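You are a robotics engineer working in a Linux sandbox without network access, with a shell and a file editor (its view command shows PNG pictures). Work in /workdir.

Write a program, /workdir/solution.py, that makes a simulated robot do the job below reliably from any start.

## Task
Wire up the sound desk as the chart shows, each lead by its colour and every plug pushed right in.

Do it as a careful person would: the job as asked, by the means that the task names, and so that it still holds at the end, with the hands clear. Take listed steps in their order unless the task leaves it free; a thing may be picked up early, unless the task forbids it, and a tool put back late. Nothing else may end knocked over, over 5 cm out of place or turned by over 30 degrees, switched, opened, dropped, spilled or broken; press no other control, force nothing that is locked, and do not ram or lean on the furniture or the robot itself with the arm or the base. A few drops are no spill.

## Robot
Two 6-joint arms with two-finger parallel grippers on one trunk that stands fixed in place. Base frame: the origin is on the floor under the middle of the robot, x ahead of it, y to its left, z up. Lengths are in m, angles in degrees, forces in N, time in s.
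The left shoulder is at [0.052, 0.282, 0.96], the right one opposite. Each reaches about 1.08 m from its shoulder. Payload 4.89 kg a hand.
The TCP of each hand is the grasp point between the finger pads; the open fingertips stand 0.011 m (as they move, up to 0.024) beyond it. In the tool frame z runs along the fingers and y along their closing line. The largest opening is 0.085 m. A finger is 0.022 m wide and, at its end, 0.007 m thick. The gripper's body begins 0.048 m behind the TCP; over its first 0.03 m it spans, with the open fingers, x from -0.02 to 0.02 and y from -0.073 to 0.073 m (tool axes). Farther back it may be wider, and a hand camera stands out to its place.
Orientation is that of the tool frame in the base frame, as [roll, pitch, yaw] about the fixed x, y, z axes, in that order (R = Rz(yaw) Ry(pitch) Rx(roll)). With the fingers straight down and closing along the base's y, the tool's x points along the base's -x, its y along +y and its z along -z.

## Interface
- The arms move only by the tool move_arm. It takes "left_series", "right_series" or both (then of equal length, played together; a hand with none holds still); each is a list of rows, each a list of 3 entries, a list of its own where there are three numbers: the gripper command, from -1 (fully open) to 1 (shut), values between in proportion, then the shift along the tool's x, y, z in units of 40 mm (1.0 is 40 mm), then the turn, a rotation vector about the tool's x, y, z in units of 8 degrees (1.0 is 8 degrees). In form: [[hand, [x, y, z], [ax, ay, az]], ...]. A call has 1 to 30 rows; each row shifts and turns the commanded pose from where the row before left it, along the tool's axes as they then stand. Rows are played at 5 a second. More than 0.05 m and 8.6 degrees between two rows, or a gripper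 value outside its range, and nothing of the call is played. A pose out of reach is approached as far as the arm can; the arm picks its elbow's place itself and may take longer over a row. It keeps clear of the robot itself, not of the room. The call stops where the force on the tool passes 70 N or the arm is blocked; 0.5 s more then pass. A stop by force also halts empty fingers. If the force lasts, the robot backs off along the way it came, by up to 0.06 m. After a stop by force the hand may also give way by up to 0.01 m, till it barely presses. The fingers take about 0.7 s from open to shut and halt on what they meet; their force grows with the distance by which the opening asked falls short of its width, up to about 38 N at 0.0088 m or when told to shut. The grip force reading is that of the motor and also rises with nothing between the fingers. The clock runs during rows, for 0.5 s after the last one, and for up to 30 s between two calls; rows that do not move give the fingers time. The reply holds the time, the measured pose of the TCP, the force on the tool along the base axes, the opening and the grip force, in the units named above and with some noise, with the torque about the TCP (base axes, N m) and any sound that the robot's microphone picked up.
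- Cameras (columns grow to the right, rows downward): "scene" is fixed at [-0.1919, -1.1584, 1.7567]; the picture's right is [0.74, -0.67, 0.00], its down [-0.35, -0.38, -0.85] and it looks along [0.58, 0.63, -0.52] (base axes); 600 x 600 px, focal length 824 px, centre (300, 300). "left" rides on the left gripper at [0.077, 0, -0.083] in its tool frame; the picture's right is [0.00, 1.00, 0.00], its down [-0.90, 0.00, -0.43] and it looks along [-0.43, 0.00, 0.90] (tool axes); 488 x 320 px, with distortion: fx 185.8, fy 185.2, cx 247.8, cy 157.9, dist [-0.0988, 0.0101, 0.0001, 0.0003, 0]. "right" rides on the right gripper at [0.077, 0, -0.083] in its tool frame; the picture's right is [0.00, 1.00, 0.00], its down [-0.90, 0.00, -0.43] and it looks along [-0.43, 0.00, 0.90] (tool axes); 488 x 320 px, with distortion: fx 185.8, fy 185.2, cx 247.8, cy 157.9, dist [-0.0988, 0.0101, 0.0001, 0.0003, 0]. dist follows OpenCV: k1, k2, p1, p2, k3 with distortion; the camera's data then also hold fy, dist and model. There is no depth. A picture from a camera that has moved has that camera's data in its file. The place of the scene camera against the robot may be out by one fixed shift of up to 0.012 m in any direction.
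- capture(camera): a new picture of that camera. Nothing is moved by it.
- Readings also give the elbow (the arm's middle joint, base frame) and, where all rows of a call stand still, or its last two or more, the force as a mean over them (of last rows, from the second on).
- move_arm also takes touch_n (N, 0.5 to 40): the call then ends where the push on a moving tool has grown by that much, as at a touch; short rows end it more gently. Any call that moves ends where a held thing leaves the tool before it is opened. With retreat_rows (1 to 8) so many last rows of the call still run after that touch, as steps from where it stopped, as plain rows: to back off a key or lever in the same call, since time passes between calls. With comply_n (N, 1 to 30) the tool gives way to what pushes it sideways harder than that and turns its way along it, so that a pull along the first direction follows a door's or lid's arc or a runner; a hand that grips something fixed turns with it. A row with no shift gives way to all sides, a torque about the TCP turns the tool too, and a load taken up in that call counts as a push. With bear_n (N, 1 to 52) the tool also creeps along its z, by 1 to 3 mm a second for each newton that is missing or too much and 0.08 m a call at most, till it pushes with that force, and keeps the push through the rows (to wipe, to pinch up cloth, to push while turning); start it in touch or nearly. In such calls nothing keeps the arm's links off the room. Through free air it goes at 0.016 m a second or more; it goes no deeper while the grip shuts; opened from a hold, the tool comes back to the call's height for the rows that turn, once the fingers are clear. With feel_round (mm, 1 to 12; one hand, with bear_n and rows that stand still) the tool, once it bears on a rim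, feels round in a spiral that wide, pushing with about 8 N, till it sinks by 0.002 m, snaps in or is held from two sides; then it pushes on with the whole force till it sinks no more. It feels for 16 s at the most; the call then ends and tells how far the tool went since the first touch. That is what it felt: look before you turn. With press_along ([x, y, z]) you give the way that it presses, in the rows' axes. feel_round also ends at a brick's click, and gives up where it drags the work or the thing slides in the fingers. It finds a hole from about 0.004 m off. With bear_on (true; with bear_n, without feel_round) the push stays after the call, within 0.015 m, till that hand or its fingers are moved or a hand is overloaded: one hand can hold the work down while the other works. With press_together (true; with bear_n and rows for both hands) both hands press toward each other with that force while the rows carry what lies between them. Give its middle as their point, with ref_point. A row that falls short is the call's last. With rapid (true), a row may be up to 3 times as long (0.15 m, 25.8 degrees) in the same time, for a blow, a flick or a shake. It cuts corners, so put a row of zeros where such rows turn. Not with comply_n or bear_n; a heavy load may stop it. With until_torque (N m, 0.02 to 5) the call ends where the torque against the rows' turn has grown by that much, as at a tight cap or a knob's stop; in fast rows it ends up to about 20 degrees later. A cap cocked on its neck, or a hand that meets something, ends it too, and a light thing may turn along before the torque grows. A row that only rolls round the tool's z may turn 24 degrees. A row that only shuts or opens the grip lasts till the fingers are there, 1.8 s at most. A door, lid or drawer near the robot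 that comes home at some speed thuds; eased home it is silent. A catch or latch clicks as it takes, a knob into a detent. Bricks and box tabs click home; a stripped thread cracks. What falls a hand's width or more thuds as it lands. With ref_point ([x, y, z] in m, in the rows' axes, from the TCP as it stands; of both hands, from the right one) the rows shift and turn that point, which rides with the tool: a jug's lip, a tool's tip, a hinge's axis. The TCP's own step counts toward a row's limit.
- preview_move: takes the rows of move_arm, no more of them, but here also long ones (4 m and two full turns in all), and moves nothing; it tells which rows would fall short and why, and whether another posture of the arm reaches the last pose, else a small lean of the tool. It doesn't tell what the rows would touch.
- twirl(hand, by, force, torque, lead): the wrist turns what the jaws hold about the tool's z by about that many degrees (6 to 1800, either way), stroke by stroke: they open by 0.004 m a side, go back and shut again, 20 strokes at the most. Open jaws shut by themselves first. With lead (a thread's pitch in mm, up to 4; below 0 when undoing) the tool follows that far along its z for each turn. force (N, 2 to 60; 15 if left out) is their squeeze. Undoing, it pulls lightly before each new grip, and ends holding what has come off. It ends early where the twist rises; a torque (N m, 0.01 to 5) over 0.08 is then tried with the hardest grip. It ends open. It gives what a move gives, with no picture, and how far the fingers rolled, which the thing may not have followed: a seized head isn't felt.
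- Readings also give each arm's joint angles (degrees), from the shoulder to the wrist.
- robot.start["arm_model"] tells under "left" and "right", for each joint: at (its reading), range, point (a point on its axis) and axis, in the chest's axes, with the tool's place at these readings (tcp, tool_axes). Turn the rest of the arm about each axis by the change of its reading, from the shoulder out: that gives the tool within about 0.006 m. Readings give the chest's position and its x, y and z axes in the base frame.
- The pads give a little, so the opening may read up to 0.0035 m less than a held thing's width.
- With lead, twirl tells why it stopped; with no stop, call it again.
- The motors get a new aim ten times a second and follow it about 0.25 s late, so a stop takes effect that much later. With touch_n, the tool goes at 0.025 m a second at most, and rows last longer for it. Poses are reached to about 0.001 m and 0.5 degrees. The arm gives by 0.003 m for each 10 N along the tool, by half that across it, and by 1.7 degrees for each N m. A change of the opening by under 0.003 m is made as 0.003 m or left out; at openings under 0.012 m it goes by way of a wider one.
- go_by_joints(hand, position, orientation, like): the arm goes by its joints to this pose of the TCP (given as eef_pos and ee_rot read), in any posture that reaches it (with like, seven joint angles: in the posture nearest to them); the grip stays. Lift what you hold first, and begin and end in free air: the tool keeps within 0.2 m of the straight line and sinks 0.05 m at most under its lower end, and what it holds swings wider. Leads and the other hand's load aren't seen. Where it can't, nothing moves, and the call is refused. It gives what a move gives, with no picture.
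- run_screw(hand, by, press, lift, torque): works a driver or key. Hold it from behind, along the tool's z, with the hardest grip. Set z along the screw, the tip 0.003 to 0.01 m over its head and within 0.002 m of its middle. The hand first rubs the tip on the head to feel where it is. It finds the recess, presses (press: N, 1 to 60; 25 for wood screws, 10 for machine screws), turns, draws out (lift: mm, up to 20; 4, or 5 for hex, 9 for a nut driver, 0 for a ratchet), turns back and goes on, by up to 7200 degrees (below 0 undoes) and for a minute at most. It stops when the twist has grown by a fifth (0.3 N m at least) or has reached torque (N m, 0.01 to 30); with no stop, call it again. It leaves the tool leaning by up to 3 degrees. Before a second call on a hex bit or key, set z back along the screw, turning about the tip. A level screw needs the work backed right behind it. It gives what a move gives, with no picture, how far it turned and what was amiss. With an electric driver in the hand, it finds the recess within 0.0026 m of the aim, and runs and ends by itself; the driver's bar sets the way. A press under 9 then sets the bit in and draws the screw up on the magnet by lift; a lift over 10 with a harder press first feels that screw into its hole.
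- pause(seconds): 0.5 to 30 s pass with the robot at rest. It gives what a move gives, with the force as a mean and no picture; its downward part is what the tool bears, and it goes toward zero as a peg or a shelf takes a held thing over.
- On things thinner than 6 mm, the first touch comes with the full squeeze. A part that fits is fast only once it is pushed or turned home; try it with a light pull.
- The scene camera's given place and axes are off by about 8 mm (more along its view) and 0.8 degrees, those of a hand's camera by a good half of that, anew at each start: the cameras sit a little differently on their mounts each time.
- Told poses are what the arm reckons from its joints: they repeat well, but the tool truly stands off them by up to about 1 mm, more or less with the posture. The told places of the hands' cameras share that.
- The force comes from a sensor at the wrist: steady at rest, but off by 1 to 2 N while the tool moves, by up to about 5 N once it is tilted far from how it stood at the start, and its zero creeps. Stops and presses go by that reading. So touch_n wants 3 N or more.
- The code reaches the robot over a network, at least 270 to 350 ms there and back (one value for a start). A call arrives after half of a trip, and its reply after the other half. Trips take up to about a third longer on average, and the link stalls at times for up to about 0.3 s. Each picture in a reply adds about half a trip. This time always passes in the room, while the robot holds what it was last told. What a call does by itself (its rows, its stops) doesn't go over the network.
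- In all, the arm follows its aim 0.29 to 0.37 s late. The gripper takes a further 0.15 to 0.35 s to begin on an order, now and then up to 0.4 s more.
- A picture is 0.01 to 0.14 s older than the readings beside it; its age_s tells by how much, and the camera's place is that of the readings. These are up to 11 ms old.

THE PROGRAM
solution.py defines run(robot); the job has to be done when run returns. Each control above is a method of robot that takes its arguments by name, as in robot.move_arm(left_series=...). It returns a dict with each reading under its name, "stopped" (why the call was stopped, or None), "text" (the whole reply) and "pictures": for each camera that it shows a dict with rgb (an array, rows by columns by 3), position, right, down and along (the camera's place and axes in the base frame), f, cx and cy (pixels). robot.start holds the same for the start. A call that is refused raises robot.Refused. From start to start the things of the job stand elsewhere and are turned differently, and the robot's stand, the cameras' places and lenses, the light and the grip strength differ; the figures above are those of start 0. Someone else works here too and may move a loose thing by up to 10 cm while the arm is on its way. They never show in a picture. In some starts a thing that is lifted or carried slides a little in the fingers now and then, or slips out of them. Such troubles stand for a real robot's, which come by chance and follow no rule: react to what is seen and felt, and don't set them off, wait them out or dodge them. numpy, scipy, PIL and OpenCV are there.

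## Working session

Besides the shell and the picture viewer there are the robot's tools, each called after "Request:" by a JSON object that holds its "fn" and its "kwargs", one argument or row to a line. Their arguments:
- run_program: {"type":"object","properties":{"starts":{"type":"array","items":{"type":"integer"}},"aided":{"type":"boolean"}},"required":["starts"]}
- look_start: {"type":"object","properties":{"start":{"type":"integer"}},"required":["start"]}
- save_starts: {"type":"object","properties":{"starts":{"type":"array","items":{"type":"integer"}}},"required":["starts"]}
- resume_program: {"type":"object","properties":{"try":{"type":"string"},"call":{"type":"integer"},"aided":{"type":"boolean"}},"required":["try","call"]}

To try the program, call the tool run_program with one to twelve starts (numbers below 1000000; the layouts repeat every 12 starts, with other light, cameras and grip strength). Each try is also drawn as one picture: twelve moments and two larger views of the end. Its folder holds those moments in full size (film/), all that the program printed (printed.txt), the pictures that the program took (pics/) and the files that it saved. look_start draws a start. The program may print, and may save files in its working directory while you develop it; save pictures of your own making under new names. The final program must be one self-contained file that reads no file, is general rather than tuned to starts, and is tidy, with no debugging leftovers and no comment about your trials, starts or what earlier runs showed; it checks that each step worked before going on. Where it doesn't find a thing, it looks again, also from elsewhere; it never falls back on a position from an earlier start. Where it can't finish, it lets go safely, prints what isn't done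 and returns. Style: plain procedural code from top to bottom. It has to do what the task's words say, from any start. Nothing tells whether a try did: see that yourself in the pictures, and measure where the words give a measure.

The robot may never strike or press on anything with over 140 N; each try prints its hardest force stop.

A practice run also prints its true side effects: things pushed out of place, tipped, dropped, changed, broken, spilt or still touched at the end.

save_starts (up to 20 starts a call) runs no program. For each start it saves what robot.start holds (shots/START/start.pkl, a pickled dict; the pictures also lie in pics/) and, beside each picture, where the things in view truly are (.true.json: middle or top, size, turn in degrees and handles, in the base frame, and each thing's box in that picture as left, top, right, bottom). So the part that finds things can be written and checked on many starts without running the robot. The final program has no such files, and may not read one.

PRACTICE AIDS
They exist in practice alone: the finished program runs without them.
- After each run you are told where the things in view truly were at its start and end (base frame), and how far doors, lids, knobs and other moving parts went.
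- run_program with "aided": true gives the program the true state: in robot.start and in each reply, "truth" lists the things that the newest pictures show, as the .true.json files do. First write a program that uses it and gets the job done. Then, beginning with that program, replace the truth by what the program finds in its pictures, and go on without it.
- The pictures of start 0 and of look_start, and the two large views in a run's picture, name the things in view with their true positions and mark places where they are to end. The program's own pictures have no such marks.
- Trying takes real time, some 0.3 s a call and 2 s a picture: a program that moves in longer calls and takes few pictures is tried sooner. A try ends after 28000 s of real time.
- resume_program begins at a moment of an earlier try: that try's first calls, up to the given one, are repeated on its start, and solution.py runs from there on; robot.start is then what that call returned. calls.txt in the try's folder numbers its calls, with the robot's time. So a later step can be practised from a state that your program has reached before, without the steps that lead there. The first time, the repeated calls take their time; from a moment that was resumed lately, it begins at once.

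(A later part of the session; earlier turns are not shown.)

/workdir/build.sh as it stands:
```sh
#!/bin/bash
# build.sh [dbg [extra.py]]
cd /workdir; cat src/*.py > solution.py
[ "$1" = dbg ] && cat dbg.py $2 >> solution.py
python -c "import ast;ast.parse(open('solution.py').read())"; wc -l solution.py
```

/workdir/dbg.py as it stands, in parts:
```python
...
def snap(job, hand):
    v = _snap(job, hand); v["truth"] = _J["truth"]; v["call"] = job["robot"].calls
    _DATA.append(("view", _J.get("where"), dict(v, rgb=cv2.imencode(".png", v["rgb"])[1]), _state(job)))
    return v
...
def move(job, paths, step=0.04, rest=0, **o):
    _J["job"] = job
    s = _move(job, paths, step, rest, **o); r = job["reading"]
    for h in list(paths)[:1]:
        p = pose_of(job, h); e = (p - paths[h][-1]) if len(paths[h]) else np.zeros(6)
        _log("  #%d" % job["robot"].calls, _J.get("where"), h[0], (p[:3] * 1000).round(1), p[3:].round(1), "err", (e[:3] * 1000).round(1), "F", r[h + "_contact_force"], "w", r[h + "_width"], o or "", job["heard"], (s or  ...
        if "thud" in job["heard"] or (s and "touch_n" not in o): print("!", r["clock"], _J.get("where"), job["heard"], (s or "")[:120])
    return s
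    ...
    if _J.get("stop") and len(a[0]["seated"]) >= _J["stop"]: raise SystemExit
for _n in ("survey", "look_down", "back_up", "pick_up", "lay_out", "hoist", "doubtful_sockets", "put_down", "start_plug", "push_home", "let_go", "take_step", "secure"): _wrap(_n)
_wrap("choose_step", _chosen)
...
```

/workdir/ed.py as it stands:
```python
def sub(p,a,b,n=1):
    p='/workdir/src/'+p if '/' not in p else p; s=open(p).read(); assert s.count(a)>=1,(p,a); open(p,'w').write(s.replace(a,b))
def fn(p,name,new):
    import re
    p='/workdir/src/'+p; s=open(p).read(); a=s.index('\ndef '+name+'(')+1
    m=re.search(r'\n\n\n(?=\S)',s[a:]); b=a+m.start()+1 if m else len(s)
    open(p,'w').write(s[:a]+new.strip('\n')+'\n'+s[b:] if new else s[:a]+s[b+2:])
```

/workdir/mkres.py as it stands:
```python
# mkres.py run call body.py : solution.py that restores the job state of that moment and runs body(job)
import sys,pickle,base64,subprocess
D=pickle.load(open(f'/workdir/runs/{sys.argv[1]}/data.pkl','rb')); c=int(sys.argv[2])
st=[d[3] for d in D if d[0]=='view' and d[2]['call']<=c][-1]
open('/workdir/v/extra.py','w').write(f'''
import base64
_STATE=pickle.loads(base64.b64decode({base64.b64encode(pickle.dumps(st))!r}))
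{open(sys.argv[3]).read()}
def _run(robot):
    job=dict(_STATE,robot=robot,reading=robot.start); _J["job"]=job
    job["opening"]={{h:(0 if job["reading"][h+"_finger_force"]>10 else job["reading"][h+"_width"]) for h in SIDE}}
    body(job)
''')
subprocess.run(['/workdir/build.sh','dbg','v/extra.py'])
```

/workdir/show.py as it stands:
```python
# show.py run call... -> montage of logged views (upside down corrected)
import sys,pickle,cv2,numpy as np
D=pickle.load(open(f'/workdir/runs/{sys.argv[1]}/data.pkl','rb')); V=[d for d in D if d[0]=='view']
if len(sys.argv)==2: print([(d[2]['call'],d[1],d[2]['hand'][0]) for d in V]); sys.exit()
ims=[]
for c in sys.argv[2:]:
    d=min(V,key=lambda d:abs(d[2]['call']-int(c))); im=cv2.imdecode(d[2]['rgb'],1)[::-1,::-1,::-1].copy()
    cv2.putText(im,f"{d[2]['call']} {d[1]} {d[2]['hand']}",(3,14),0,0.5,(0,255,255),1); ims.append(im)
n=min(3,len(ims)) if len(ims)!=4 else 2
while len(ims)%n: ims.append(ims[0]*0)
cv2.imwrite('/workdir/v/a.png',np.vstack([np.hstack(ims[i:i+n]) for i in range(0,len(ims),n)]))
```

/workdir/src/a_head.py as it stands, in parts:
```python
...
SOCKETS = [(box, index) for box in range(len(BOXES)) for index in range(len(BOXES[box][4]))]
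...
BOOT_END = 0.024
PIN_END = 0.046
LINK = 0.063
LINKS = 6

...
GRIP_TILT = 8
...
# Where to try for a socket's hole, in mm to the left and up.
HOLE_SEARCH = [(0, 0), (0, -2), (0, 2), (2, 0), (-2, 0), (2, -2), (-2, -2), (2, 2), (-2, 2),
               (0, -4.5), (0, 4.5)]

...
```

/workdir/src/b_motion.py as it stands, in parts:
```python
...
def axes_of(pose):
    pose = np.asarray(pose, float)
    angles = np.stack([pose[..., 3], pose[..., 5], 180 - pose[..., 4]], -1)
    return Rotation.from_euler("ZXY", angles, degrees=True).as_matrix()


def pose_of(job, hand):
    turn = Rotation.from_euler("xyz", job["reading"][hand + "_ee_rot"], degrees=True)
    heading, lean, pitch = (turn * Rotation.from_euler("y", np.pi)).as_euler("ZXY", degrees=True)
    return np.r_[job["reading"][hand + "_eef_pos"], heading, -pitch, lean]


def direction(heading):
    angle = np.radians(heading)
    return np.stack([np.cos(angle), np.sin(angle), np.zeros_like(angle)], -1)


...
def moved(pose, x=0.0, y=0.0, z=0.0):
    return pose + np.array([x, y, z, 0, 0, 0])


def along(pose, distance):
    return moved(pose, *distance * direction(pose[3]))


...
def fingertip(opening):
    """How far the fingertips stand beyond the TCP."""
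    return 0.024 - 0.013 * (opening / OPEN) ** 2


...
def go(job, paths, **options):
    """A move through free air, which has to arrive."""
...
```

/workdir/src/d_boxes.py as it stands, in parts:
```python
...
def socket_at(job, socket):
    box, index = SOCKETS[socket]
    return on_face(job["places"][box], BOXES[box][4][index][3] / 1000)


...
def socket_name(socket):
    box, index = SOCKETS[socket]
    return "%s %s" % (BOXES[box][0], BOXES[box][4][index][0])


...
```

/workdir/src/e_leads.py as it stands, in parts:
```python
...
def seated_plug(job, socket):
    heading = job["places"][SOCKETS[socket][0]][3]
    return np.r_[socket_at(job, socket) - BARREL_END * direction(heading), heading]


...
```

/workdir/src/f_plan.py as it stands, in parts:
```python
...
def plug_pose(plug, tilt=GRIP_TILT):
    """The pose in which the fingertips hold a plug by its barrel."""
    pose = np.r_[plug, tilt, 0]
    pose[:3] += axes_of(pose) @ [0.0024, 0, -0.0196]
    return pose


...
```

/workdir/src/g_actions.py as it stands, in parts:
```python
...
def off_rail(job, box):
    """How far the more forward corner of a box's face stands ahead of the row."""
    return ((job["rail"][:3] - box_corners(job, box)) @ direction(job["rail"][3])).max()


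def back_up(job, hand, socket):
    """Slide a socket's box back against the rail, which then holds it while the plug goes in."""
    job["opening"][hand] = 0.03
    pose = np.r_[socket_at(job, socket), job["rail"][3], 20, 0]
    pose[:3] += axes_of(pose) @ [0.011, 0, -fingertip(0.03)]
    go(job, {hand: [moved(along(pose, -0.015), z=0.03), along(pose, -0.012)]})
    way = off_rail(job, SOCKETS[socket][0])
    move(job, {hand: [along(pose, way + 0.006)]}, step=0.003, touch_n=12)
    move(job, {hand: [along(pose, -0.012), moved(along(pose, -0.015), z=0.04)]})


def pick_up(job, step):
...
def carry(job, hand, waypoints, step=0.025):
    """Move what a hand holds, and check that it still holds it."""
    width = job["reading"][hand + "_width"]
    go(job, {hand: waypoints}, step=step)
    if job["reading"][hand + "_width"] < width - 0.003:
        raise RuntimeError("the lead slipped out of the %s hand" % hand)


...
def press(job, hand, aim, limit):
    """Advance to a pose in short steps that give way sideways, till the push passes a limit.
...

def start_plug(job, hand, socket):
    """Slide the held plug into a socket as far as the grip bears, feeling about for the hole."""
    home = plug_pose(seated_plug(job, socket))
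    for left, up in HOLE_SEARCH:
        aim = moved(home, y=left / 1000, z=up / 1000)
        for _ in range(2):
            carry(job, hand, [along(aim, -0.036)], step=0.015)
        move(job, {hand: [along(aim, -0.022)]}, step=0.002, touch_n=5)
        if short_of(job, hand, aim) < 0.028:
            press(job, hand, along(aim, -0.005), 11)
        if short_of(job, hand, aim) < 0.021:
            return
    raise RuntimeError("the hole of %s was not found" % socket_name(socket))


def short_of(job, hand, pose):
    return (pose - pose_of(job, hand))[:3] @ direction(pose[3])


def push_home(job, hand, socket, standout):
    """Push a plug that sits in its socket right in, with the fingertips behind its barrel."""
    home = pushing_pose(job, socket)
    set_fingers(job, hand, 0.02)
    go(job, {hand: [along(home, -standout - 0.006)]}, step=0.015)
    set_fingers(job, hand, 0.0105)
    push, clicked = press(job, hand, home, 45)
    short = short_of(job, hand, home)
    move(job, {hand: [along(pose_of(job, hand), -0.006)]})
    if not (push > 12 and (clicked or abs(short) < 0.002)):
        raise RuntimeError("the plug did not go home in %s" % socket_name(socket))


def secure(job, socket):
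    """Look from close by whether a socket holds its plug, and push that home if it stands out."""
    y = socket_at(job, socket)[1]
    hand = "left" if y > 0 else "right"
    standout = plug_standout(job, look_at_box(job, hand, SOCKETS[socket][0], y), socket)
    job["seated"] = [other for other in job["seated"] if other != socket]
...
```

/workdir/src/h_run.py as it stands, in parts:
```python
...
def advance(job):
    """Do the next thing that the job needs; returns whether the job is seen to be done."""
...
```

View /workdir/v/a.png

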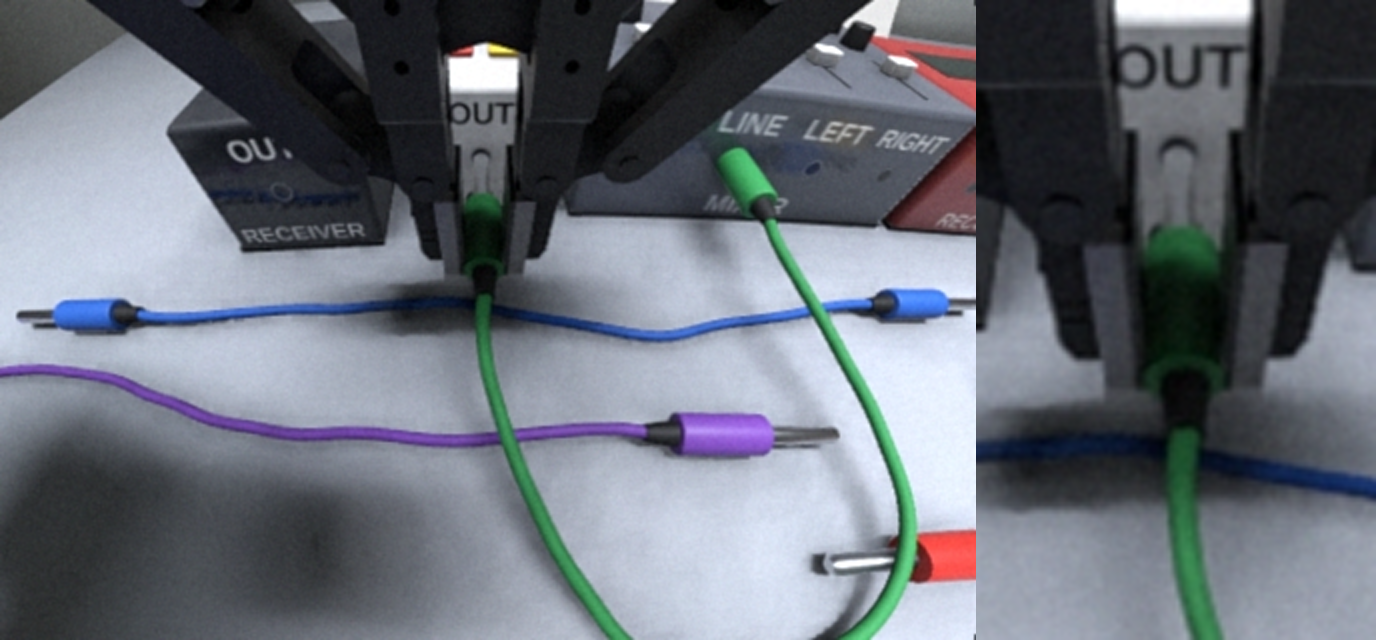

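```bash
cd /workdir && cat > x1.py <<'E'
def tell(job,h,col):
    snap(job,h); p=pose_of(job,h)
    T=[t for t in _J["truth"] if t["name"]==col+" plug"]
    t=min(T,key=lambda t:np.linalg.norm(np.array(t["centre"])-p[:3]))
    print("   pose",(p[:3]*1000).round(1),p[3:].round(1),"plug",t["centre"],t["tilt"],"F",job["reading"][h+"_contact_force"],"M",job["reading"][h+"_moment"])
def turn(job,h,pivot,by):
    p=pose_of(job,h); q=p.copy(); q[4]+=by
    q[:3]=pivot+axes_of(q)@axes_of(p).T@(p[:3]-pivot)
    move(job,{h:[q]})
def body(job):
    h,col,s="right","yellow",2
    tell(job,h,col)
    home=plug_pose(seated_plug(job,s)); aim=moved(home,z=-0.002)
    for _ in range(2): go(job,{h:[along(aim,-0.036)]})
    move(job,{h:[along(aim,-0.022)]},step=0.002,touch_n=5)
    print(press(job,h,along(aim,-0.005),7)); tell(job,h,col)
    for by in (3,-3,-3,-3,3,3):
        turn(job,h,socket_at(job,s)+[0.003,0,0],by); print("turn",by); tell(job,h,col)
        print(press(job,h,along(aim,-0.005),7),short_of(job,h,aim)); tell(job,h,col)
        if short_of(job,h,aim)<0.016: break
E
python mkres.py 015_start23 266 x1.py
```

```text
1302 solution.py
```

Request:
{"fn": "resume_program", "kwargs": {
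  "try": "015_start23",
  "call": 266,
  "aided": true
}}

```text
start 23: the program ran to its end; ended at 536 s after 16 calls; force stops 0; side effects: sound yellow lead b is still touched; picture: runs/017_start23/film.png
truly, at the start (base frame, m): yellow lead middle [0.786, -0.394, 0.743]; yellow plug middle [0.77, -0.201, 0.747], turned 5.0 degrees; yellow plug middle [0.8, -0.586, 0.747], turned -176.0 degrees; green lead middle [0.657, 0.041, 0.743]; green plug middle [0.699, 0.229, 0.747], turned -9.0 degrees; green plug middle [0.615, -0.147, 0.747], turned 127.0 degrees; blue lead middle [0.804, 0.038, 0.743]; blue plug middle [0.802, 0.231, 0.747], turned -180.0 degrees; blue plug middle [0.808, -0.155, 0.747], turned 1.0 degrees; red lead middle [0.701, -0.278, 0.743]; red plug middle [0.71, -0.085, 0.747], turned -2.0 degrees; red plug middle [0.691, -0.47, 0.747], turned 177.0 degrees; purple lead middle [0.764, 0.157, 0.743]; purple plug middle [0.773, 0.349, 0.747], turned -2.0 degrees; purple plug middle [0.753, -0.036, 0.747], turned 176.0 degrees
truly, at the end (base frame, m): yellow lead middle [0.7, 0.077, 0.751]; yellow plug middle [0.642, 0.249, 0.747], turned -1.0 degrees; yellow plug middle [0.848, -0.018, 0.773], turned -102.0 degrees; green lead middle [0.756, -0.012, 0.757]; green plug middle [0.861, 0.052, 0.774], turned 89.0 degrees; green plug middle [0.861, -0.06, 0.774], turned 112.0 degrees; blue lead middle [0.804, 0.038, 0.743]; blue plug middle [0.802, 0.231, 0.747], turned -180.0 degrees; blue plug middle [0.808, -0.155, 0.747], turned 2.0 degrees; red lead middle [0.753, -0.189, 0.757]; red plug middle [0.859, -0.247, 0.774], turned 92.0 degrees; red plug middle [0.859, -0.144, 0.774], turned -103.0 degrees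; purple lead middle [0.764, 0.157, 0.743]; purple plug middle [0.773, 0.349, 0.747], turned -2.0 degrees; purple plug middle [0.753, -0.036, 0.747], turned 176.0 degrees; audio mixer middle [0.921, -0.081, 0.78], turned -90.0 degrees
   pose [804.2 -19.  795.3] [0.2 7.9 0. ] plug [0.82, -0.019, 0.776] 92 F [0.3, 0.9, -0.7] M [-0.14, 0.02, -0.02]
(np.float64(12.102440378409794), False)
   pose [832.5 -18.6 792.6] [0.2 7.8 0.2] plug [0.848, -0.018, 0.773] 92 F [0.8, 3.1, -4.9] M [0.01, 0.09, 0.05]
turn 3
   pose [831.6 -18.6 791.7] [ 0.2 10.5  0.2] plug [0.848, -0.018, 0.773] 92 F [-0.7, 0.6, -0.1] M [-0.07, 0.17, -0.03]
(np.float64(15.202704831204155), False) 0.014905535575348244
   pose [831.4 -18.5 791.7] [ 0.3 11.2 -0.1] plug [0.848, -0.018, 0.773] 92 F [0.3, 1.6, 0.0] M [-0.16, 0.25, -0.07]
seated 4 steps 0 clock 534.8
```

```bash
cd /workdir && awk '$1>=491 && $1<=590' runs/015_start21/log.txt | cut -c1-170 | grep -v "fit 0\|pick_up\|let_go" ; grep -h -A3 "back_up" runs/015_start1[24]/log.txt | grep "back_up.*touch\|BOX" | cut -c1-170; grep -h BOX runs/015_start1[24]/log.txt | cut -c1-70
```

```text
 491.3   #248 look_down l [755.5 268.7 970.2] [ 0.1 -6.3 -0.1] err [ 0.2 -0.2  0.1] F [-0.2, -0.7, 0.2] w 0.0   
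 491.3 STEP {'colour': 'yellow', 'hand': 'left', 'grip': [0.686, 0.324, 0.747, 68.206], 'from_plug': 0, 'is_plug': True, 'socket': 0, 'rest': None, 'cost': 0.12} cpu 0.9
 496.6   #251 look_at_box l [760.2 259.  855. ] [ 0.1 19.9 -0.1] err [-0.2  0.1 -0.1] F [-1.1, -1.9, 0.2] w 0.0848   
 498.8   #253 look_at_box l [760.1 209.2 855. ] [ 0.1 19.9  0. ] err [-0.3  0.3 -0.1] F [-0.8, -1.6, -0.3] w 0.0848   
 498.8 BOX 0 [844.05  233.576 774.098  -0.543   0.122] cpu 0.8
 502.2   #255 back_up l [815.  233.1 791.5] [ 0.2 20.2 -0.1] err [ 0.9 -0.3  0.1] F [-0.3, -1.4, 0.5] w 0.03   
 504.6   #256 back_up l [830.4 233.2 791.9] [ 0.2 20.2 -0.1] err [-22.3  -0.4   0.5] F [-0.6, -1.8, 0.2] w 0.03 {'touch_n': 12}  stopped in row 8 (left hand): the force o
 506.1   #257 back_up l [810.9 233.8 830.9] [ 0.2 19.8  0.2] err [-0.2  0.4 -0.5] F [-0.8, -0.9, -1.0] w 0.03   
 508.0   #258 look_at_box l [758.8 258.8 854.8] [ 0.1 20.2  0.2] err [-0.2 -0.1 -0.3] F [-0.7, -1.5, 0.5] w 0.0852   
 510.3   #260 look_at_box l [759.3 209.  856.1] [ 0.1 20.  -0.3] err [0.3 0.1 1. ] F [-0.1, -1.1, -0.3] w 0.0852   
 510.3 BOX 0 [849.177 233.766 774.09   -0.862   0.006] cpu 0.7
 526.6   #268 take_step l [773.1 234.1 822.1] [-1.   8.2  0.2] err [-1.  -0.8 -1.1] F [-0.7, -1.1, 0.3] w 0.014   
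 528.2   #269 start_plug l [793.1 234.7 793.5] [-0.9  7.9 -0.2] err [0.  0.1 0.3] F [-1.0, -0.9, -0.7] w 0.014   
 529.3   #270 start_plug l [793.  235.2 793.5] [-0.9  8.1  0.2] err [-0.1  0.6  0.3] F [-0.3, 0.0, 0.5] w 0.014   
 532.0   #271 start_plug l [807.1 233.9 793.1] [-0.9  8.1  0.2] err [ 0.  -0.5 -0.1] F [-0.3, -0.9, 1.0] w 0.014 {'touch_n': 5}  
 533.1   #272 press l [808.8 233.8 793.2] [-0.9  8.   0.2] err [-1.3 -0.1  0.1] F [-2.2, 0.2, 1.0] w 0.014   
 534.2   #273 press l [812.  233.8 793.4] [-0.9  8.   0.1] err [ 0.2 -0.2  0.2] F [-3.4, -1.7, 0.8] w 0.014   
 535.4   #274 press l [815.2 233.9 793.1] [-0.9  8.   0.1] err [ 0.2  0.4 -0.3] F [-2.7, -1.2, -0.1] w 0.014   
 536.5   #275 press l [817.6 233.7 793.2] [-0.9  8.   0.2] err [-0.6 -0.1  0.3] F [-2.5, 0.0, 0.2] w 0.014   
 537.9   #276 press l [821.9 233.7 793.3] [-0.9  7.9 -0.1] err [ 1.3 -0.2  0.3] F [-4.0, -2.6, 1.8] w 0.014   
 539.0   #277 press l [823.2 233.5 793.2] [-0.8  7.8 -0.3] err [-1.7  0.3 -0.4] F [-3.8, -0.4, 1.5] w 0.014   
 540.1   #278 press l [826.2 233.2 793.4] [-0.8  7.7 -0.3] err [-0.  -0.4  0. ] F [-7.2, -0.5, 1.8] w 0.014   
 541.3   #279 press l [825.2 233.4 793.4] [-0.9  7.9 -0.3] err [1.4 0.2 0. ] F [-0.6, -1.6, 0.2] w 0.014   
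 541.3 PRESS 7 N False short -1.1
 543.2   #280 push_home l [825.2 233.3 793.3] [-0.9  7.9 -0.3] err [0. 0. 0.] F [-0.5, -0.9, -0.1] w 0.0196   
 544.6   #281 push_home l [798.1 234.8 788. ] [-0.9  5.2 -0. ] err [ 0.3  0.3 -0.1] F [-0.3, -0.3, 0.3] w 0.0196   
 546.3   #282 push_home l [798.1 234.6 787.9] [-0.9  5.1  0. ] err [0. 0. 0.] F [-0.4, -0.6, 0.1] w 0.0108   
 547.4   #283 press l [800.8 234.2 788.1] [-0.9  5.1  0. ] err [-0.3 -0.4  0.2] F [0.1, -1.0, -0.2] w 0.0108   
 548.5   #284 press l [803.6 234.4 788.1] [-1.   4.9 -0.1] err [-0.2  0.3  0.1] F [-3.1, -0.5, 0.2] w 0.0108   
 549.6   #285 press l [804.8 234.3 787.6] [-1.   4.7 -0.1] err [-1.8 -0.1 -0.6] F [-7.3, -0.4, 0.9] w 0.0108   
 550.8   #286 press l [806.2 234.  787.4] [-1.   4.5 -0.1] err [-1.6 -0.3 -0.5] F [-13.0, -0.9, 1.3] w 0.0112   
 551.9   #287 press l [810.9 233.9 788. ] [-1.   4.7  0. ] err [1.7 0.1 0.1] F [-7.3, 0.1, 1.3] w 0.0108   
 553.0   #288 press l [811.4 234.  788.3] [-1.   4.4  0. ] err [-2.5 -0.  -0.1] F [-14.1, -0.8, 2.1] w 0.0112   
 554.2   #289 press l [811.7 234.3 788.4] [-1.1  4.   0. ] err [-2.7  0.4 -0.6] F [-22.1, -0.3, 2.9] w 0.0112   
 555.3   #290 press l [811.  234.4 789.5] [-1.  5. -0.] err [ 6.9 -0.   1.1] F [-3.0, -1.0, 0.5] w 0.0108   
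 555.3 PRESS 22 N False short -3.3
 556.6   #291 push_home l [805.4 234.6 789.6] [-0.9  5.2 -0. ] err [0.4 0.1 0.1] F [0.1, -0.7, 0.2] w 0.0108   
 556.6 FAIL push_home the plug did not go home in RECEIVER OUT
 556.6 FAIL take_step the plug did not go home in RECEIVER OUT
 562.4   #294 look_at_box l [764.9 258.4 854.8] [-0.2 20.  -0. ] err [ 0.7 -0.4 -0.3] F [-0.1, -0.9, 0.1] w 0.0852   
 564.8   #296 look_at_box l [764.3 209.8 855.6] [ 0.3 20.  -0.1] err [0.1 1.  0.5] F [-0.4, -0.5, 0.7] w 0.0852   
 564.8 BOX 0 [864.97  233.164 773.981   0.18    0.449] cpu 0.4
 564.8 STANDOUT 0 0.0125
 567.8   #298 secure l [804.8 232.8 818.4] [0.3 5.  0.2] err [-0.2 -0.2  0.4] F [-0.8, -1.2, 0.7] w 0.02   
 569.3   #299 push_home l [804.8 232.8 818.4] [0.3 5.  0.2] err [0. 0. 0.] F [-0.8, -1.1, 0.7] w 0.02   
 570.9   #300 push_home l [805.4 232.1 787.5] [0.3 5.  0.2] err [ 0.4 -0.9 -0.5] F [-0.2, -1.3, 0.8] w 0.0196   
 572.6   #301 push_home l [805.4 232.1 787.6] [-0.2  5.   0.2] err [0. 0. 0.] F [-0.2, -1.0, 1.2] w 0.0108   
 573.7   #302 press l [808.  232.8 787.7] [-0.2  5.   0.2] err [-0.4  0.7  0.1] F [-0.1, -0.1, 0.7] w 0.0108   
 574.9   #303 press l [811.  232.5 787.2] [-0.2  4.9  0.2] err [ 0.  -0.5 -0.4] F [-3.0, 0.1, -0.5] w 0.0108   
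 576.0   #304 press l [811.5 232.6 786.9] [-0.1  4.6  0.1] err [-2.5 -0.2  0.1] F [-11.3, 0.6, 2.8] w 0.0108   
 577.1   #305 press l [812.9 233.1 787.3] [0.  4.3 0. ] err [-1.6  0.1 -0.2] F [-17.0, -0.4, 2.7] w 0.0108   
 578.2   #306 press l [814.3 232.9 787.3] [0.  4.1 0. ] err [-1.6 -0.4 -0.6] F [-19.3, 0.1, 2.2] w 0.0112   
 579.4   #307 press l [820.  233.4 788. ] [-0.   4.4 -0.1] err [2.7 0.2 0.2] F [-10.3, -0.7, -0.1] w 0.0108   
 580.5   #308 press l [823.  233.2 787.9] [ 0.   4.6 -0. ] err [ 0.  -0.3  0.1] F [-9.9, 0.4, -0.9] w 0.0108  heard: snap 
 581.7   #309 press l [824.4 233.4 787.8] [-0.1  4.4 -0.1] err [-1.6 -0.2  0.3] F [-15.8, -2.2, 2.1] w 0.0108   
 582.8   #310 press l [823.7 233.5 787.7] [-0.1  4.9 -0.1] err [ 4.8  0.1 -0.1] F [-2.7, -1.8, 0.2] w 0.0108   
 582.8 PRESS 16 N True short -0.2
 583.9   #311 push_home l [817.7 234.1 788.3] [-0.1  5.1  0. ] err [-0.   0.6  0.6] F [0.2, -0.9, 0.9] w 0.0108   
 513.4   #252 back_up l [846.4 233.5 792.1] [ 0.7 19.5  0. ] err [-6.6 -0.2 -0.1] F [-0.8, 0.8, -0.4] w 0.0301 {'touch_n': 12}  stopped in row 10 (left hand): the force o
 942.4   #457 back_up r [ 844.1 -261.7  790.8] [ 0.7 20.  -0.1] err [-14.1   0.3  -0.2] F [1.2, -0.6, 0.4] w 0.0301 {'touch_n': 12}  stopped in row 7 (right hand): the fo
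 518.9   #262 back_up r [ 847.4 -268.9  793.5] [ 0.5 19.9  0. ] err [-12.   -0.4   0.1] F [-2.7, -1.6, -0.4] w 0.0303 {'touch_n': 12}  stopped in row 13 (right hand): the
 735.2   #367 back_up l [845.1 236.7 791.3] [ 1.2 19.4  0. ] err [-8.   0.6  0.1] F [-0.4, 0.4, -1.0] w 0.03 {'touch_n': 12}  stopped in row 8 (left hand): the force on t
  48.6 BOX 2 [865.68   19.745 773.536   0.851   0.728] cpu 1.6
 138.6 BOX 3 [ 865.184 -146.528  773.769    0.349    0.219] cpu 0.8
 201.7 BOX 2 [866.14   17.686 774.089   1.006   0.264] cpu 1.5
 298.6 BOX 1 [866.019 151.799 773.9     0.447   0.511] cpu 0.7
 416.4 BOX 2 [866.902  18.274 773.855  -0.426  -0.276] cpu 1.3
 507.5 BOX 0 [853.356 233.688 774.97    5.03   -0.05 ] cpu 0.8
 519.3 BOX 0 [866.434 237.827 773.602   1.479  -0.21 ] cpu 0.7
 634.9 BOX 2 [866.667  18.994 773.6     0.318   0.406] cpu 1.2
 725.9 BOX 3 [ 866.127 -146.63   773.689    0.661    0.424] cpu 1.0
 841.4 BOX 3 [ 866.323 -146.415  773.763    0.354    0.133] cpu 0.7
 936.7 BOX 4 [ 863.121 -261.988  773.717   -3.416    0.682] cpu 0.7
 948.4 BOX 4 [ 863.852 -264.188  774.301   -1.78     0.839] cpu 0.6
  49.4 BOX 2 [865.447  19.792 774.219   0.513   0.448] cpu 1.1
 141.8 BOX 3 [ 866.977 -146.5    773.71     0.535   -0.025] cpu 1.4
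 201.2 BOX 2 [865.64   18.043 774.408   0.812   0.342] cpu 1.5
 303.3 BOX 1 [864.916 151.883 774.4     0.51    0.58 ] cpu 0.5
 417.2 BOX 3 [ 866.526 -146.199  774.257    0.208    0.183] cpu 1.1
 512.1 BOX 4 [ 847.417 -268.681  776.093    3.657   -2.704] cpu 0.7
 524.8 BOX 4 [ 866.095 -268.86   779.211    0.969    0.361] cpu 1.0
 639.1 BOX 2 [866.342  18.854 774.291   0.212   0.108] cpu 1.1
 729.5 BOX 0 [860.531 236.202 773.884   5.665  -0.053] cpu 0.6
 741.1 BOX 0 [863.842 239.529 774.392   3.973   0.152] cpu 0.8
 855.6 BOX 3 [ 867.24  -146.835  774.074    0.782    0.138] cpu 0.7
 943.7 BOX 2 [865.981  18.758 774.322   0.594   0.349] cpu 1.3
```

```bash
cd /workdir
python - <<'E'
from ed import *
fn('g_actions.py','back_up','''
def back_up(job, hand, socket):
    """Slide a socket's box back against the rail, which then holds it while the plug goes in."""
    job["opening"][hand] = 0.03
    pose = np.r_[socket_at(job, socket), job["rail"][3], 20, 0]
    pose[:3] += axes_of(pose) @ [0.011, 0, -fingertip(0.03)]
    go(job, {hand: [moved(along(pose, -0.015), z=0.03), along(pose, -0.01)]})
    tare(job, hand)
    press(job, hand, along(pose, off_rail(job, SOCKETS[socket][0])), lambda short: 18)
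    move(job, {hand: [along(pose, -0.012), moved(along(pose, -0.015), z=0.04)]})
''')
fn('g_actions.py','press','''
def tare(job, hand):
    job["zero"] = np.array(job["reading"][hand + "_contact_force"])


def press(job, hand, aim, limit):
    """Advance to a pose in short steps that give way sideways, till the push passes a limit.

    The limit is a function of the way that is left. Returns the push, and whether a plug clicked.
    """
    forward, clicked = direction(aim[3]), False
    for _ in range(24):
        force = job["reading"][hand + "_contact_force"] - job["zero"]
        push, short = -force @ forward, short_of(job, hand, aim)
        if short < -0.006 or push > limit(short):
            break
        give = 0.00025 * (force + push * forward + [0, 0, 0.06 * push])
        move(job, {hand: [moved(pose_of(job, hand), *(0.003 * forward + give))]})
        clicked = clicked or "snap" in job["heard"]
    move(job, {hand: [along(pose_of(job, hand), -0.00035 * push)]})
    return push, clicked
''')
fn('g_actions.py','start_plug','''
def start_plug(job, hand, socket):
    """Feel for the face and the hole with the held plug; returns the pose that would seat it."""
    home = plug_pose(seated_plug(job, socket))
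    carry(job, hand, [along(moved(home, y=0.005), -PIN - 0.014)])
    tare(job, hand)
    if not move(job, {hand: [along(pose_of(job, hand), 0.026)]}, step=0.002, touch_n=4):
        raise RuntimeError("the plug does not touch %s" % socket_name(socket))
    home = along(home, PIN - short_of(job, hand, home))
    for left, up in HOLE_SEARCH:
        aim = moved(home, y=left / 1000, z=up / 1000)
        for _ in range(2):
            carry(job, hand, [along(aim, -PIN - 0.005)], step=0.015)
        move(job, {hand: [along(aim, 0.007 - PIN)]}, step=0.002, touch_n=4)
        if short_of(job, hand, aim) < PIN - 0.0008:
            press(job, hand, along(aim, -0.012), lambda short: 8)
        if short_of(job, hand, aim) < PIN - 0.004:
            return home
    raise RuntimeError("the hole of %s was not found" % socket_name(socket))


def work_in(job, hand, socket, home):
    """Push the held plug in as far as the grip bears; where it binds, tilt it about its tip."""
    turn, mouth = np.copysign(2.5, (pose_of(job, hand) - home)[2]), socket_at(job, socket)
    for attempt in range(14):
        before = short_of(job, hand, home)
        press(job, hand, along(home, -0.012), lambda short: 11)
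        if short_of(job, hand, home) < 0.015:
            return
        now = pose_of(job, hand)
        if attempt and short_of(job, hand, home) > before - 0.0003 or abs(now[4] - GRIP_TILT) > 12:
            turn = -turn
        pose = now + [0, 0, 0, 0, turn, 0]
        pose[:3] = mouth + axes_of(pose) @ axes_of(now).T @ (now[:3] - mouth)
        move(job, {hand: [pose]})
    raise RuntimeError("the plug binds in %s" % socket_name(socket))
''')
sub('g_actions.py','''    push, clicked = press(job, hand, home, 45)
''','''    tare(job, hand)
    push, clicked = press(job, hand, home, lambda short: 45 if 0.002 < short < 0.018 else 15)
''')
sub('g_actions.py','''        start_plug(job, hand, socket)
        job["seated"].append(socket)
        push_home(job, hand, socket, short_of(job, hand, plug_pose(seated_plug(job, socket))))
''','''        home = start_plug(job, hand, socket)
        work_in(job, hand, socket, home)
        job["seated"].append(socket)
        push_home(job, hand, socket, short_of(job, hand, home))
''')
sub('a_head.py','PIN_END = 0.046\n','PIN_END = 0.046\nPIN = 0.03\n')
sub('a_head.py','''HOLE_SEARCH = [(0, 0), (0, -2), (0, 2), (2, 0), (-2, 0), (2, -2), (-2, -2), (2, 2), (-2, 2),
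               (0, -4.5), (0, 4.5)]''','''HOLE_SEARCH = [(0, 0), (0, -2), (0, 2), (0, -4), (0, 4), (2, 0), (-2, 0), (0, -6), (0, 6),
               (2, -2), (-2, -2), (2, 2), (-2, 2), (0, -8), (0, 8)]''')
sub('/workdir/dbg.py','"start_plug", "push_home"','"start_plug", "work_in", "push_home"')
sub('/workdir/dbg.py','"w", r[h + "_width"]','"M", r[h + "_moment"][1], "w", r[h + "_width"]')
E
cat > x1.py <<'E'
def tell(job,h,col):
    snap(job,h); p=pose_of(job,h)
    T=[t for t in _J["truth"] if t["name"]==col+" plug"]
    t=min(T,key=lambda t:np.linalg.norm(np.array(t["centre"])-p[:3]))
    print("   pose",(p[:3]*1000).round(1),p[3:].round(1),"plug",t["centre"],t["tilt"])
_gp=grip_pose
def grip_pose(step,grip): return plug_pose(grip,GRIP_TILT+OFF)
_sp=start_plug
def start_plug(job,h,s):
    tell(job,h,"red"); r=_sp(job,h,s); tell(job,h,"red"); return r
_ph=push_home
def push_home(job,h,s,o):
    tell(job,h,"red"); _ph(job,h,s,o)
OFF=8
def body(job):
    job["seated"]=[5]; job["unsure"]=[]; job["failed"]=[]
    advance(job)
E
python show.py 015_start12 | cut -c300-700; python mkres.py 015_start12 66 x1.py
```

```text
 'look_down', 'l'), (24, 'look_down', 'r'), (26, 'look_at_box', 'r'), (28, 'look_at_box', 'r'), (30, 'pick_up', 'r'), (65, 'look_down', 'l'), (66, 'look_down', 'r'), (68, 'look_at_box', 'r'), (70, 'look_at_box', 'r'), (72, 'pick_up', 'r'), (103, 'look_down', 'l'), (104, 'look_down', 'r'), (106, 'look_at_box', 'l'), (108, 'look_at_box', 'l'), (110, 'pick_up', 'l'), (148, 'look_down', 'l'), (149, 'lo
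1327 solution.py
```

Request:
{"fn": "resume_program", "kwargs": {
  "try": "015_start12",
  "call": 66,
  "aided": true
}}

```text
start 12: the program ran to its end; ended at 244 s after 77 calls; force stops 0; side effects: none; picture: runs/018_start12/film.png
truly, at the start (base frame, m): yellow lead middle [0.846, -0.263, 0.743]; yellow plug middle [0.831, -0.071, 0.747], turned 5.0 degrees; yellow plug middle [0.858, -0.456, 0.747], turned -177.0 degrees; green lead middle [0.661, 0.204, 0.743]; green plug middle [0.692, 0.394, 0.747], turned -6.0 degrees; green plug middle [0.631, 0.013, 0.747], turned 130.0 degrees; blue lead middle [0.809, 0.229, 0.745]; blue plug middle [0.818, 0.422, 0.747], turned 173.0 degrees; blue plug middle [0.804, 0.036, 0.747], turned -8.0 degrees; red lead middle [0.664, -0.15, 0.743]; red plug middle [0.668, 0.043, 0.747], turned -1.0 degrees; red plug middle [0.659, -0.343, 0.747], turned 178.0 degrees; purple lead middle [0.806, 0.206, 0.743]; purple plug middle [0.864, 0.389, 0.747], turned -17.0 degrees; purple plug middle [0.748, 0.023, 0.747], turned 165.0 degrees; wireless receiver middle [0.909, 0.239, 0.802], turned -85.0 degrees
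truly, at the end (base frame, m): yellow lead middle [0.846, -0.263, 0.743]; yellow plug middle [0.831, -0.071, 0.747], turned 5.0 degrees; yellow plug middle [0.858, -0.456, 0.747], turned -177.0 degrees; green lead middle [0.661, 0.204, 0.743]; green plug middle [0.692, 0.394, 0.747], turned -6.0 degrees; green plug middle [0.631, 0.013, 0.747], turned 130.0 degrees; blue lead middle [0.809, 0.229, 0.745]; blue plug middle [0.818, 0.422, 0.747], turned 173.0 degrees; blue plug middle [0.804, 0.036, 0.747], turned -8.0 degrees; red lead middle [0.755, -0.089, 0.758]; red plug middle [0.861, -0.147, 0.774], turned 90.0 degrees; red plug middle [0.861, -0.045, 0.774], turned -91.0 degrees; purple lead middle [0.806, 0.206, 0.743]; purple plug middle [0.864, 0.389, 0.747], turned -17.0 degrees; purple plug middle [0.748, 0.023, 0.747], turned 165.0 degrees; audio recorder middle [0.921, -0.147, 0.778], turned -90.0 degrees
   pose [ 790.3 -146.4  821.9] [0.4 8.1 0.1] plug [0.805, -0.147, 0.801] 82
   pose [ 822.8 -146.6  798.8] [0.  8.  0.1] plug [0.838, -0.147, 0.778] 83
   pose [ 832.8 -146.7  794.1] [ 0.2 12.8  0.3] plug [0.85, -0.147, 0.774] 89
seated 2 steps 1 clock 243.9
```

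```bash
cd /workdir && R=$(ls runs | tail -1); echo $R; sed -n '/take_step/,$p' runs/$R/log.txt | cut -c1-175 | grep -v "fit 0"
```

```text
018_start12
 158.9   #14 take_step r [ 790.3 -146.4  821.9] [0.4 8.1 0.1] err [-0.1  0.6 -0.7] F [-0.1, -0.1, -0.3] M -0.01 w 0.014   
 160.8   #16 start_plug r [ 801.7 -142.1  793.2] [ 0.4  7.7 -0.2] err [ 0.3 -0.1  0.6] F [0.7, -0.1, -0.2] M 0.09 w 0.014   
 163.7   #17 start_plug r [ 815.3 -141.7  793.7] [ 0.4  7.6 -0.2] err [-12.4   0.2   0.5] F [-0.4, 0.7, -0.9] M 0.09 w 0.0137 {'touch_n': 4}  stopped in row 11 (right hand): t
 165.0   #18 start_plug r [ 810.3 -147.2  792.1] [0.3 8.1 0.1] err [-0.  -0.3 -0.5] F [0.7, 0.0, -0.7] M 0.09 w 0.0137   
 166.2   #19 start_plug r [ 810.3 -147.   792.2] [0.3 8.1 0.1] err [-0.  -0.1 -0.4] F [0.9, 0.1, -0.6] M 0.12 w 0.0137   
 168.2   #20 start_plug r [ 815.3 -147.   792.5] [0.3 8.  0.1] err [-7.  -0.1 -0.1] F [-0.6, 0.3, -0.8] M 0.06 w 0.0137 {'touch_n': 4}  stopped in row 6 (right hand): the forc
 169.4   #21 start_plug r [ 810.6 -146.9  790.7] [0.3 8.1 0.1] err [0.3 0.  0.1] F [0.9, 0.2, -0.7] M 0.12 w 0.0137   
 170.6   #22 start_plug r [ 810.7 -146.8  790.7] [ 0.4  7.7 -0.2] err [0.4 0.1 0.1] F [0.5, 0.2, -0.6] M 0.07 w 0.0137   
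 172.5   #23 start_plug r [ 815.5 -146.9  790.3] [0.3 7.9 0.1] err [-6.8 -0.  -0.3] F [-1.6, -0.4, -1.5] M 0.06 w 0.0137 {'touch_n': 4}  stopped in row 5 (right hand): the for
 173.7   #24 start_plug r [ 810.7 -146.5  794.8] [ 0.4  8.3 -0.3] err [0.4 0.4 0.2] F [0.9, 0.4, -0.4] M 0.11 w 0.0137   
 174.9   #25 start_plug r [ 809.8 -147.4  794.9] [0.3 8.  0.1] err [-0.5 -0.5  0.3] F [1.2, 0.4, -0.5] M 0.16 w 0.0137   
 176.9   #26 start_plug r [ 815.5 -147.3  794.6] [0.3 7.9 0.1] err [-6.8 -0.4 -0. ] F [0.1, -0.3, -1.0] M 0.06 w 0.0137 {'touch_n': 4}  stopped in row 5 (right hand): the forc
 178.1   #27 start_plug r [ 810.2 -146.4  789.3] [0.3 8.  0.1] err [-0.1  0.5  0.7] F [1.0, 0.1, -0.2] M 0.14 w 0.0137   
 179.3   #28 start_plug r [ 810.3 -146.4  788.3] [0.3 7.9 0.1] err [-0.   0.5 -0.3] F [0.7, 0.3, -0.3] M 0.1 w 0.0137   
 181.3   #29 start_plug r [ 815.4 -147.   788.2] [0.3 7.9 0.1] err [-6.9 -0.1 -0.4] F [-0.6, -0.1, -0.6] M 0.05 w 0.0137 {'touch_n': 4}  stopped in row 6 (right hand): the for
 182.5   #30 start_plug r [ 810.4 -147.1  796.7] [ 0.4  8.3 -0.3] err [ 0.1 -0.2  0.1] F [0.3, 0.0, -1.1] M 0.02 w 0.0137   
 183.7   #31 start_plug r [ 810.2 -147.1  796.8] [0.3 7.9 0.1] err [-0.1 -0.2  0.2] F [0.5, 0.0, -1.0] M 0.04 w 0.0137   
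 185.7   #32 start_plug r [ 815.4 -147.1  795.6] [0.3 7.9 0.1] err [-6.9 -0.2 -1. ] F [-0.1, 0.6, -0.9] M 0.05 w 0.0137 {'touch_n': 4}  stopped in row 6 (right hand): the forc
 186.9   #33 start_plug r [ 810.5 -144.7  793.7] [0.3 8.  0.1] err [0.2 0.2 1.1] F [0.7, -0.2, -0.8] M 0.06 w 0.0137   
 188.1   #34 start_plug r [ 810.7 -144.9  792. ] [0.3 7.9 0.1] err [ 0.4  0.  -0.6] F [1.2, -0.4, -0.4] M 0.14 w 0.0137   
 190.1   #35 start_plug r [ 815.5 -144.8  792.1] [-0.1  8.2 -0.3] err [-6.8  0.1 -0.5] F [-0.3, -0.3, -0.8] M 0.08 w 0.0137 {'touch_n': 4}  stopped in row 6 (right hand): the 
 191.3   #36 start_plug r [ 810.4 -149.3  793.2] [0.5 7.9 0.1] err [ 0.1 -0.4  0.6] F [0.3, 0.4, -0.8] M 0.04 w 0.0137   
 192.5   #37 start_plug r [ 810.1 -149.   792.2] [0.5 7.9 0.1] err [-0.2 -0.1 -0.4] F [0.2, 0.4, -0.7] M 0.02 w 0.0137   
 194.5   #38 start_plug r [ 815.5 -148.4  792.4] [ 0.1  7.9 -0.3] err [-6.8  0.5 -0.2] F [-1.3, 0.3, -0.2] M -0.04 w 0.0137 {'touch_n': 4}  stopped in row 6 (right hand): the 
 195.8   #39 start_plug r [ 810.6 -147.2  786.7] [0.6 8.3 0.1] err [ 0.3 -0.3  0.1] F [0.5, 0.2, -0.6] M 0.06 w 0.0137   
 197.0   #40 start_plug r [ 810.  -146.5  787. ] [ 0.1  7.9 -0.3] err [-0.3  0.4  0.4] F [0.5, 0.3, -0.6] M 0.05 w 0.0137   
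 199.0   #41 start_plug r [ 815.7 -147.4  786.1] [ 0.1  7.7 -0.2] err [-6.6 -0.5 -0.5] F [-1.0, 0.0, -0.5] M 0.0 w 0.0137 {'touch_n': 4}  stopped in row 6 (right hand): the fo
 200.2   #42 start_plug r [ 810.6 -146.4  798.8] [0.5 8.1 0.1] err [0.3 0.5 0.2] F [0.4, -0.2, -0.7] M 0.05 w 0.0137   
 201.4   #43 start_plug r [ 810.1 -147.   798.9] [0.5 8.1 0.1] err [-0.2 -0.1  0.3] F [0.8, 0.2, -0.6] M 0.11 w 0.0137   
 203.5   #44 start_plug r [ 816.8 -147.2  798.4] [0.  8.  0.1] err [-5.5 -0.3 -0.2] F [-0.1, 0.1, -0.4] M 0.01 w 0.0137 {'touch_n': 4}  stopped in row 6 (right hand): the forc
 204.7   #45 press r [ 819.4 -146.7  799.5] [0.1 8.2 0.2] err [-0.4  0.4  1.1] F [-0.2, 1.5, 1.5] M -0.02 w 0.014   
 205.9   #46 press r [ 822.1 -146.6  798.9] [0.1 8.1 0.2] err [-0.3 -0.3 -1. ] F [-0.6, 0.7, 0.9] M -0.01 w 0.014   
 207.2   #47 press r [ 822.9 -146.6  799.1] [0.  7.6 0.1] err [-2.2 -0.2 -0.1] F [-8.7, -0.2, 2.1] M 0.08 w 0.014   
 208.4   #48 press r [ 822.8 -146.6  798.8] [0.  8.  0.1] err [ 3.2  0.  -0.3] F [-0.3, 0.5, -0.9] M 0.04 w 0.014   
 208.4 PRESS 9 N False short 10.5
 210.1   #50 press r [ 822.9 -146.4  799. ] [-0.1  7.7  0. ] err [-2.9  0.   0.4] F [-6.9, -1.9, 0.8] M 0.12 w 0.014   
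 211.4   #51 press r [ 823.7 -146.6  799.3] [0.  7.3 0.1] err [-2.2  0.2 -0.1] F [-14.9, 0.3, 2.1] M 0.22 w 0.014   
 212.6   #52 press r [ 823.5 -146.7  798.8] [0.  7.9 0.1] err [ 5.3 -0.1 -0.5] F [-1.1, 0.6, -1.5] M 0.03 w 0.014   
 212.6 PRESS 16 N False short 9.8
 213.8   #53 work_in r [ 821.8 -146.9  796.9] [ 0.1 10.4  0.4] err [-0.6 -0.2 -0. ] F [0.3, -0.2, -1.0] M 0.22 w 0.014   
 215.0   #54 press r [ 824.2 -147.1  796.9] [ 0.1 10.4  0.4] err [-0.6 -0.2  0.2] F [-2.0, -0.2, -0.8] M 0.11 w 0.014   
 216.2   #55 press r [ 824.4 -147.   797.2] [ 0.1 10.   0.4] err [-2.8  0.1  0.4] F [-13.7, -1.2, 1.8] M 0.23 w 0.014   
 217.5   #56 press r [ 824.2 -147.1  796.7] [ 0.1 10.7  0.5] err [ 4.8 -0.1 -0.5] F [3.4, 0.2, -1.8] M 0.03 w 0.014   
 217.5 PRESS 14 N False short 9.1
 218.7   #57 work_in r [ 821.9 -146.9  795. ] [ 0.2 12.8  0.3] err [-1.3  0.2  0.1] F [0.7, 0.1, -1.6] M 0.12 w 0.014   
 219.9   #58 press r [ 823.8 -146.8  794.9] [ 0.2 12.8  0.3] err [-1.1  0.   0.3] F [-2.5, -0.1, -0.3] M 0.12 w 0.014   
 221.1   #59 press r [ 825.4 -146.9  795. ] [ 0.1 12.6  0.3] err [-1.4 -0.1  0.1] F [-6.6, -0.2, 0.9] M 0.14 w 0.014   
 222.4   #60 press r [ 829.3 -146.9  794.8] [ 0.2 12.7  0.3] err [ 0.9 -0.  -0.6] F [-5.2, 0.2, -1.5] M 0.13 w 0.014   
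 223.6   #61 press r [ 830.9 -146.8  794.7] [ 0.1 12.6  0.3] err [-1.4  0.   0.1] F [-8.0, -0.5, -2.6] M 0.16 w 0.014   
 224.8   #62 press r [ 832.8 -146.6  794.3] [ 0.  12.7  0.2] err [-1.1  0.3  0.1] F [-10.5, -1.5, 0.3] M 0.29 w 0.0137   
 226.0   #63 press r [ 832.8 -146.7  794.1] [ 0.2 12.8  0.3] err [ 3.9 -0.1 -0.2] F [0.5, 0.0, -3.4] M 0.29 w 0.0137   
 226.0 PRESS 11 N False short 0.5
 228.5   #65 push_home r [ 832.8 -146.8  794.9] [ 0.2 12.9  0.3] err [0. 0. 0.] F [0.7, -0.1, -0.3] M 0.08 w 0.0196   
 229.9   #66 push_home r [ 805.2 -147.2  787.2] [0.1 5.3 0.1] err [-0.3 -0.2 -0.3] F [0.2, 0.3, -0.2] M 0.04 w 0.0196   
 231.8   #67 push_home r [ 805.3 -147.3  787.2] [0.1 5.2 0.1] err [0. 0. 0.] F [0.9, 0.2, -0.3] M 0.14 w 0.0108   
 233.0   #68 press r [ 808.2 -147.5  787.6] [0.1 5.2 0.1] err [-0.1 -0.2  0.4] F [0.7, 0.2, -0.5] M 0.1 w 0.0108   
 234.2   #69 press r [ 811.3 -147.   787.2] [0.1 5.2 0.1] err [ 0.1  0.5 -0.4] F [0.6, 0.0, -0.6] M 0.1 w 0.0108   
 235.4   #70 press r [ 812.1 -146.9  787.1] [0.1 4.9 0.1] err [-2.2  0.1 -0. ] F [-5.4, 0.0, 0.9] M 0.21 w 0.0108   
 236.6   #71 press r [ 813.1 -146.4  786.9] [0.1 4.5 0.1] err [-2.   0.5 -0.6] F [-15.1, -0.8, 1.2] M 0.31 w 0.0108   
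 237.8   #72 press r [ 813.6 -146.4  786.9] [0.1 4.2 0. ] err [-2.5  0.2 -0.6] F [-19.8, -1.8, 2.3] M 0.34 w 0.0108   
 239.1   #73 press r [ 820.5 -147.4  787.9] [0.2 4.6 0.1] err [ 3.9 -0.5  0. ] F [-8.4, 1.2, -1.0] M 0.23 w 0.0108   
 240.3   #74 press r [ 823.2 -147.2  788. ] [0.2 4.7 0.1] err [-0.3 -0.1  0.1] F [-9.0, 1.1, -1.1] M 0.13 w 0.0108  heard: snap 
 241.5   #75 press r [ 823.9 -146.6  787.7] [0.2 4.4 0.1] err [-2.3  0.3 -0.2] F [-16.5, -0.5, 0.6] M 0.31 w 0.0108   
 242.7   #76 press r [ 822.9 -147.   788.9] [0.1 5.1 0.1] err [ 5.1 -0.4  1.2] F [-1.0, 0.3, -1.3] M 0.09 w 0.0108   
 242.7 PRESS 17 N True short 1.1
 243.9   #77 push_home r [ 817.5 -146.8  788.9] [0.1 5.2 0.1] err [0.6 0.2 0. ] F [0.9, 0.3, -0.2] M 0.12 w 0.0108   
```

```bash
cd /workdir && python show.py 015_start21 | rev | cut -c1-330 | rev; python show.py 015_start21 477 478 491 498 622 624; tail -12 runs/015_start21/log.txt | cut -c1-250
```

```text
1157.6 FAIL take_step the plug did not go home in RECORDER LEFT
1159.5   #619 let_go r [ 796.5 -110.6  790.6] [ 1.2  4.9 -0.1] err [0. 0. 0.] F [0.5, -0.8, -0.2] w 0.0244   
1161.1   #620 let_go r [ 796.6 -110.6  910.7] [ 1.2  4.9 -0.1] err [0.1 0.  0.6] F [-0.7, -1.1, -0.5] w 0.0244   
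1163.2   #621 look_at_box r [776.9 -80.6 854.2] [-0.2 20.  -0.1] err [-0.5 -0.5 -0.9] F [-1.0, -0.4, 0.4] w 0.0852   
1165.4   #623 look_at_box r [ 777.8 -129.8  855.3] [ 0.3 20.1  0. ] err [0.4 0.3 0.2] F [-0.5, -0.1, 0.4] w 0.0852   
1165.4     fit 0.83
1165.4     fit 0.83
1165.4     fit 0.87
1165.4 BOX 3 [ 866.686 -148.114  774.612   -0.595   -0.528] cpu 1.0
1165.4 STANDOUT 6 None
1169.4   #625 look_down l [714.5 348.6 969. ] [ 0.1 -6.3  0.1] err [-0.8 -0.3 -1.1] F [0.6, 0.7, 0.2] w 0.0   
1169.4 STEP {'colour': 'blue', 'hand': 'left', 'grip': [0.79, -0.107, 0.747, 18.039], 'from_plug': 0.05, 'is_plug': False, 'socket': None, 'rest': None, 'cost': 9.27, 'spot': [0.706, -0.176, 0.747, -130.0]} cpu 0.2bash: rev: command not found
bash: rev: command not found
Exception ignored on flushing sys.stdout:
BrokenPipeError: [Errno 32] Broken pipe
```

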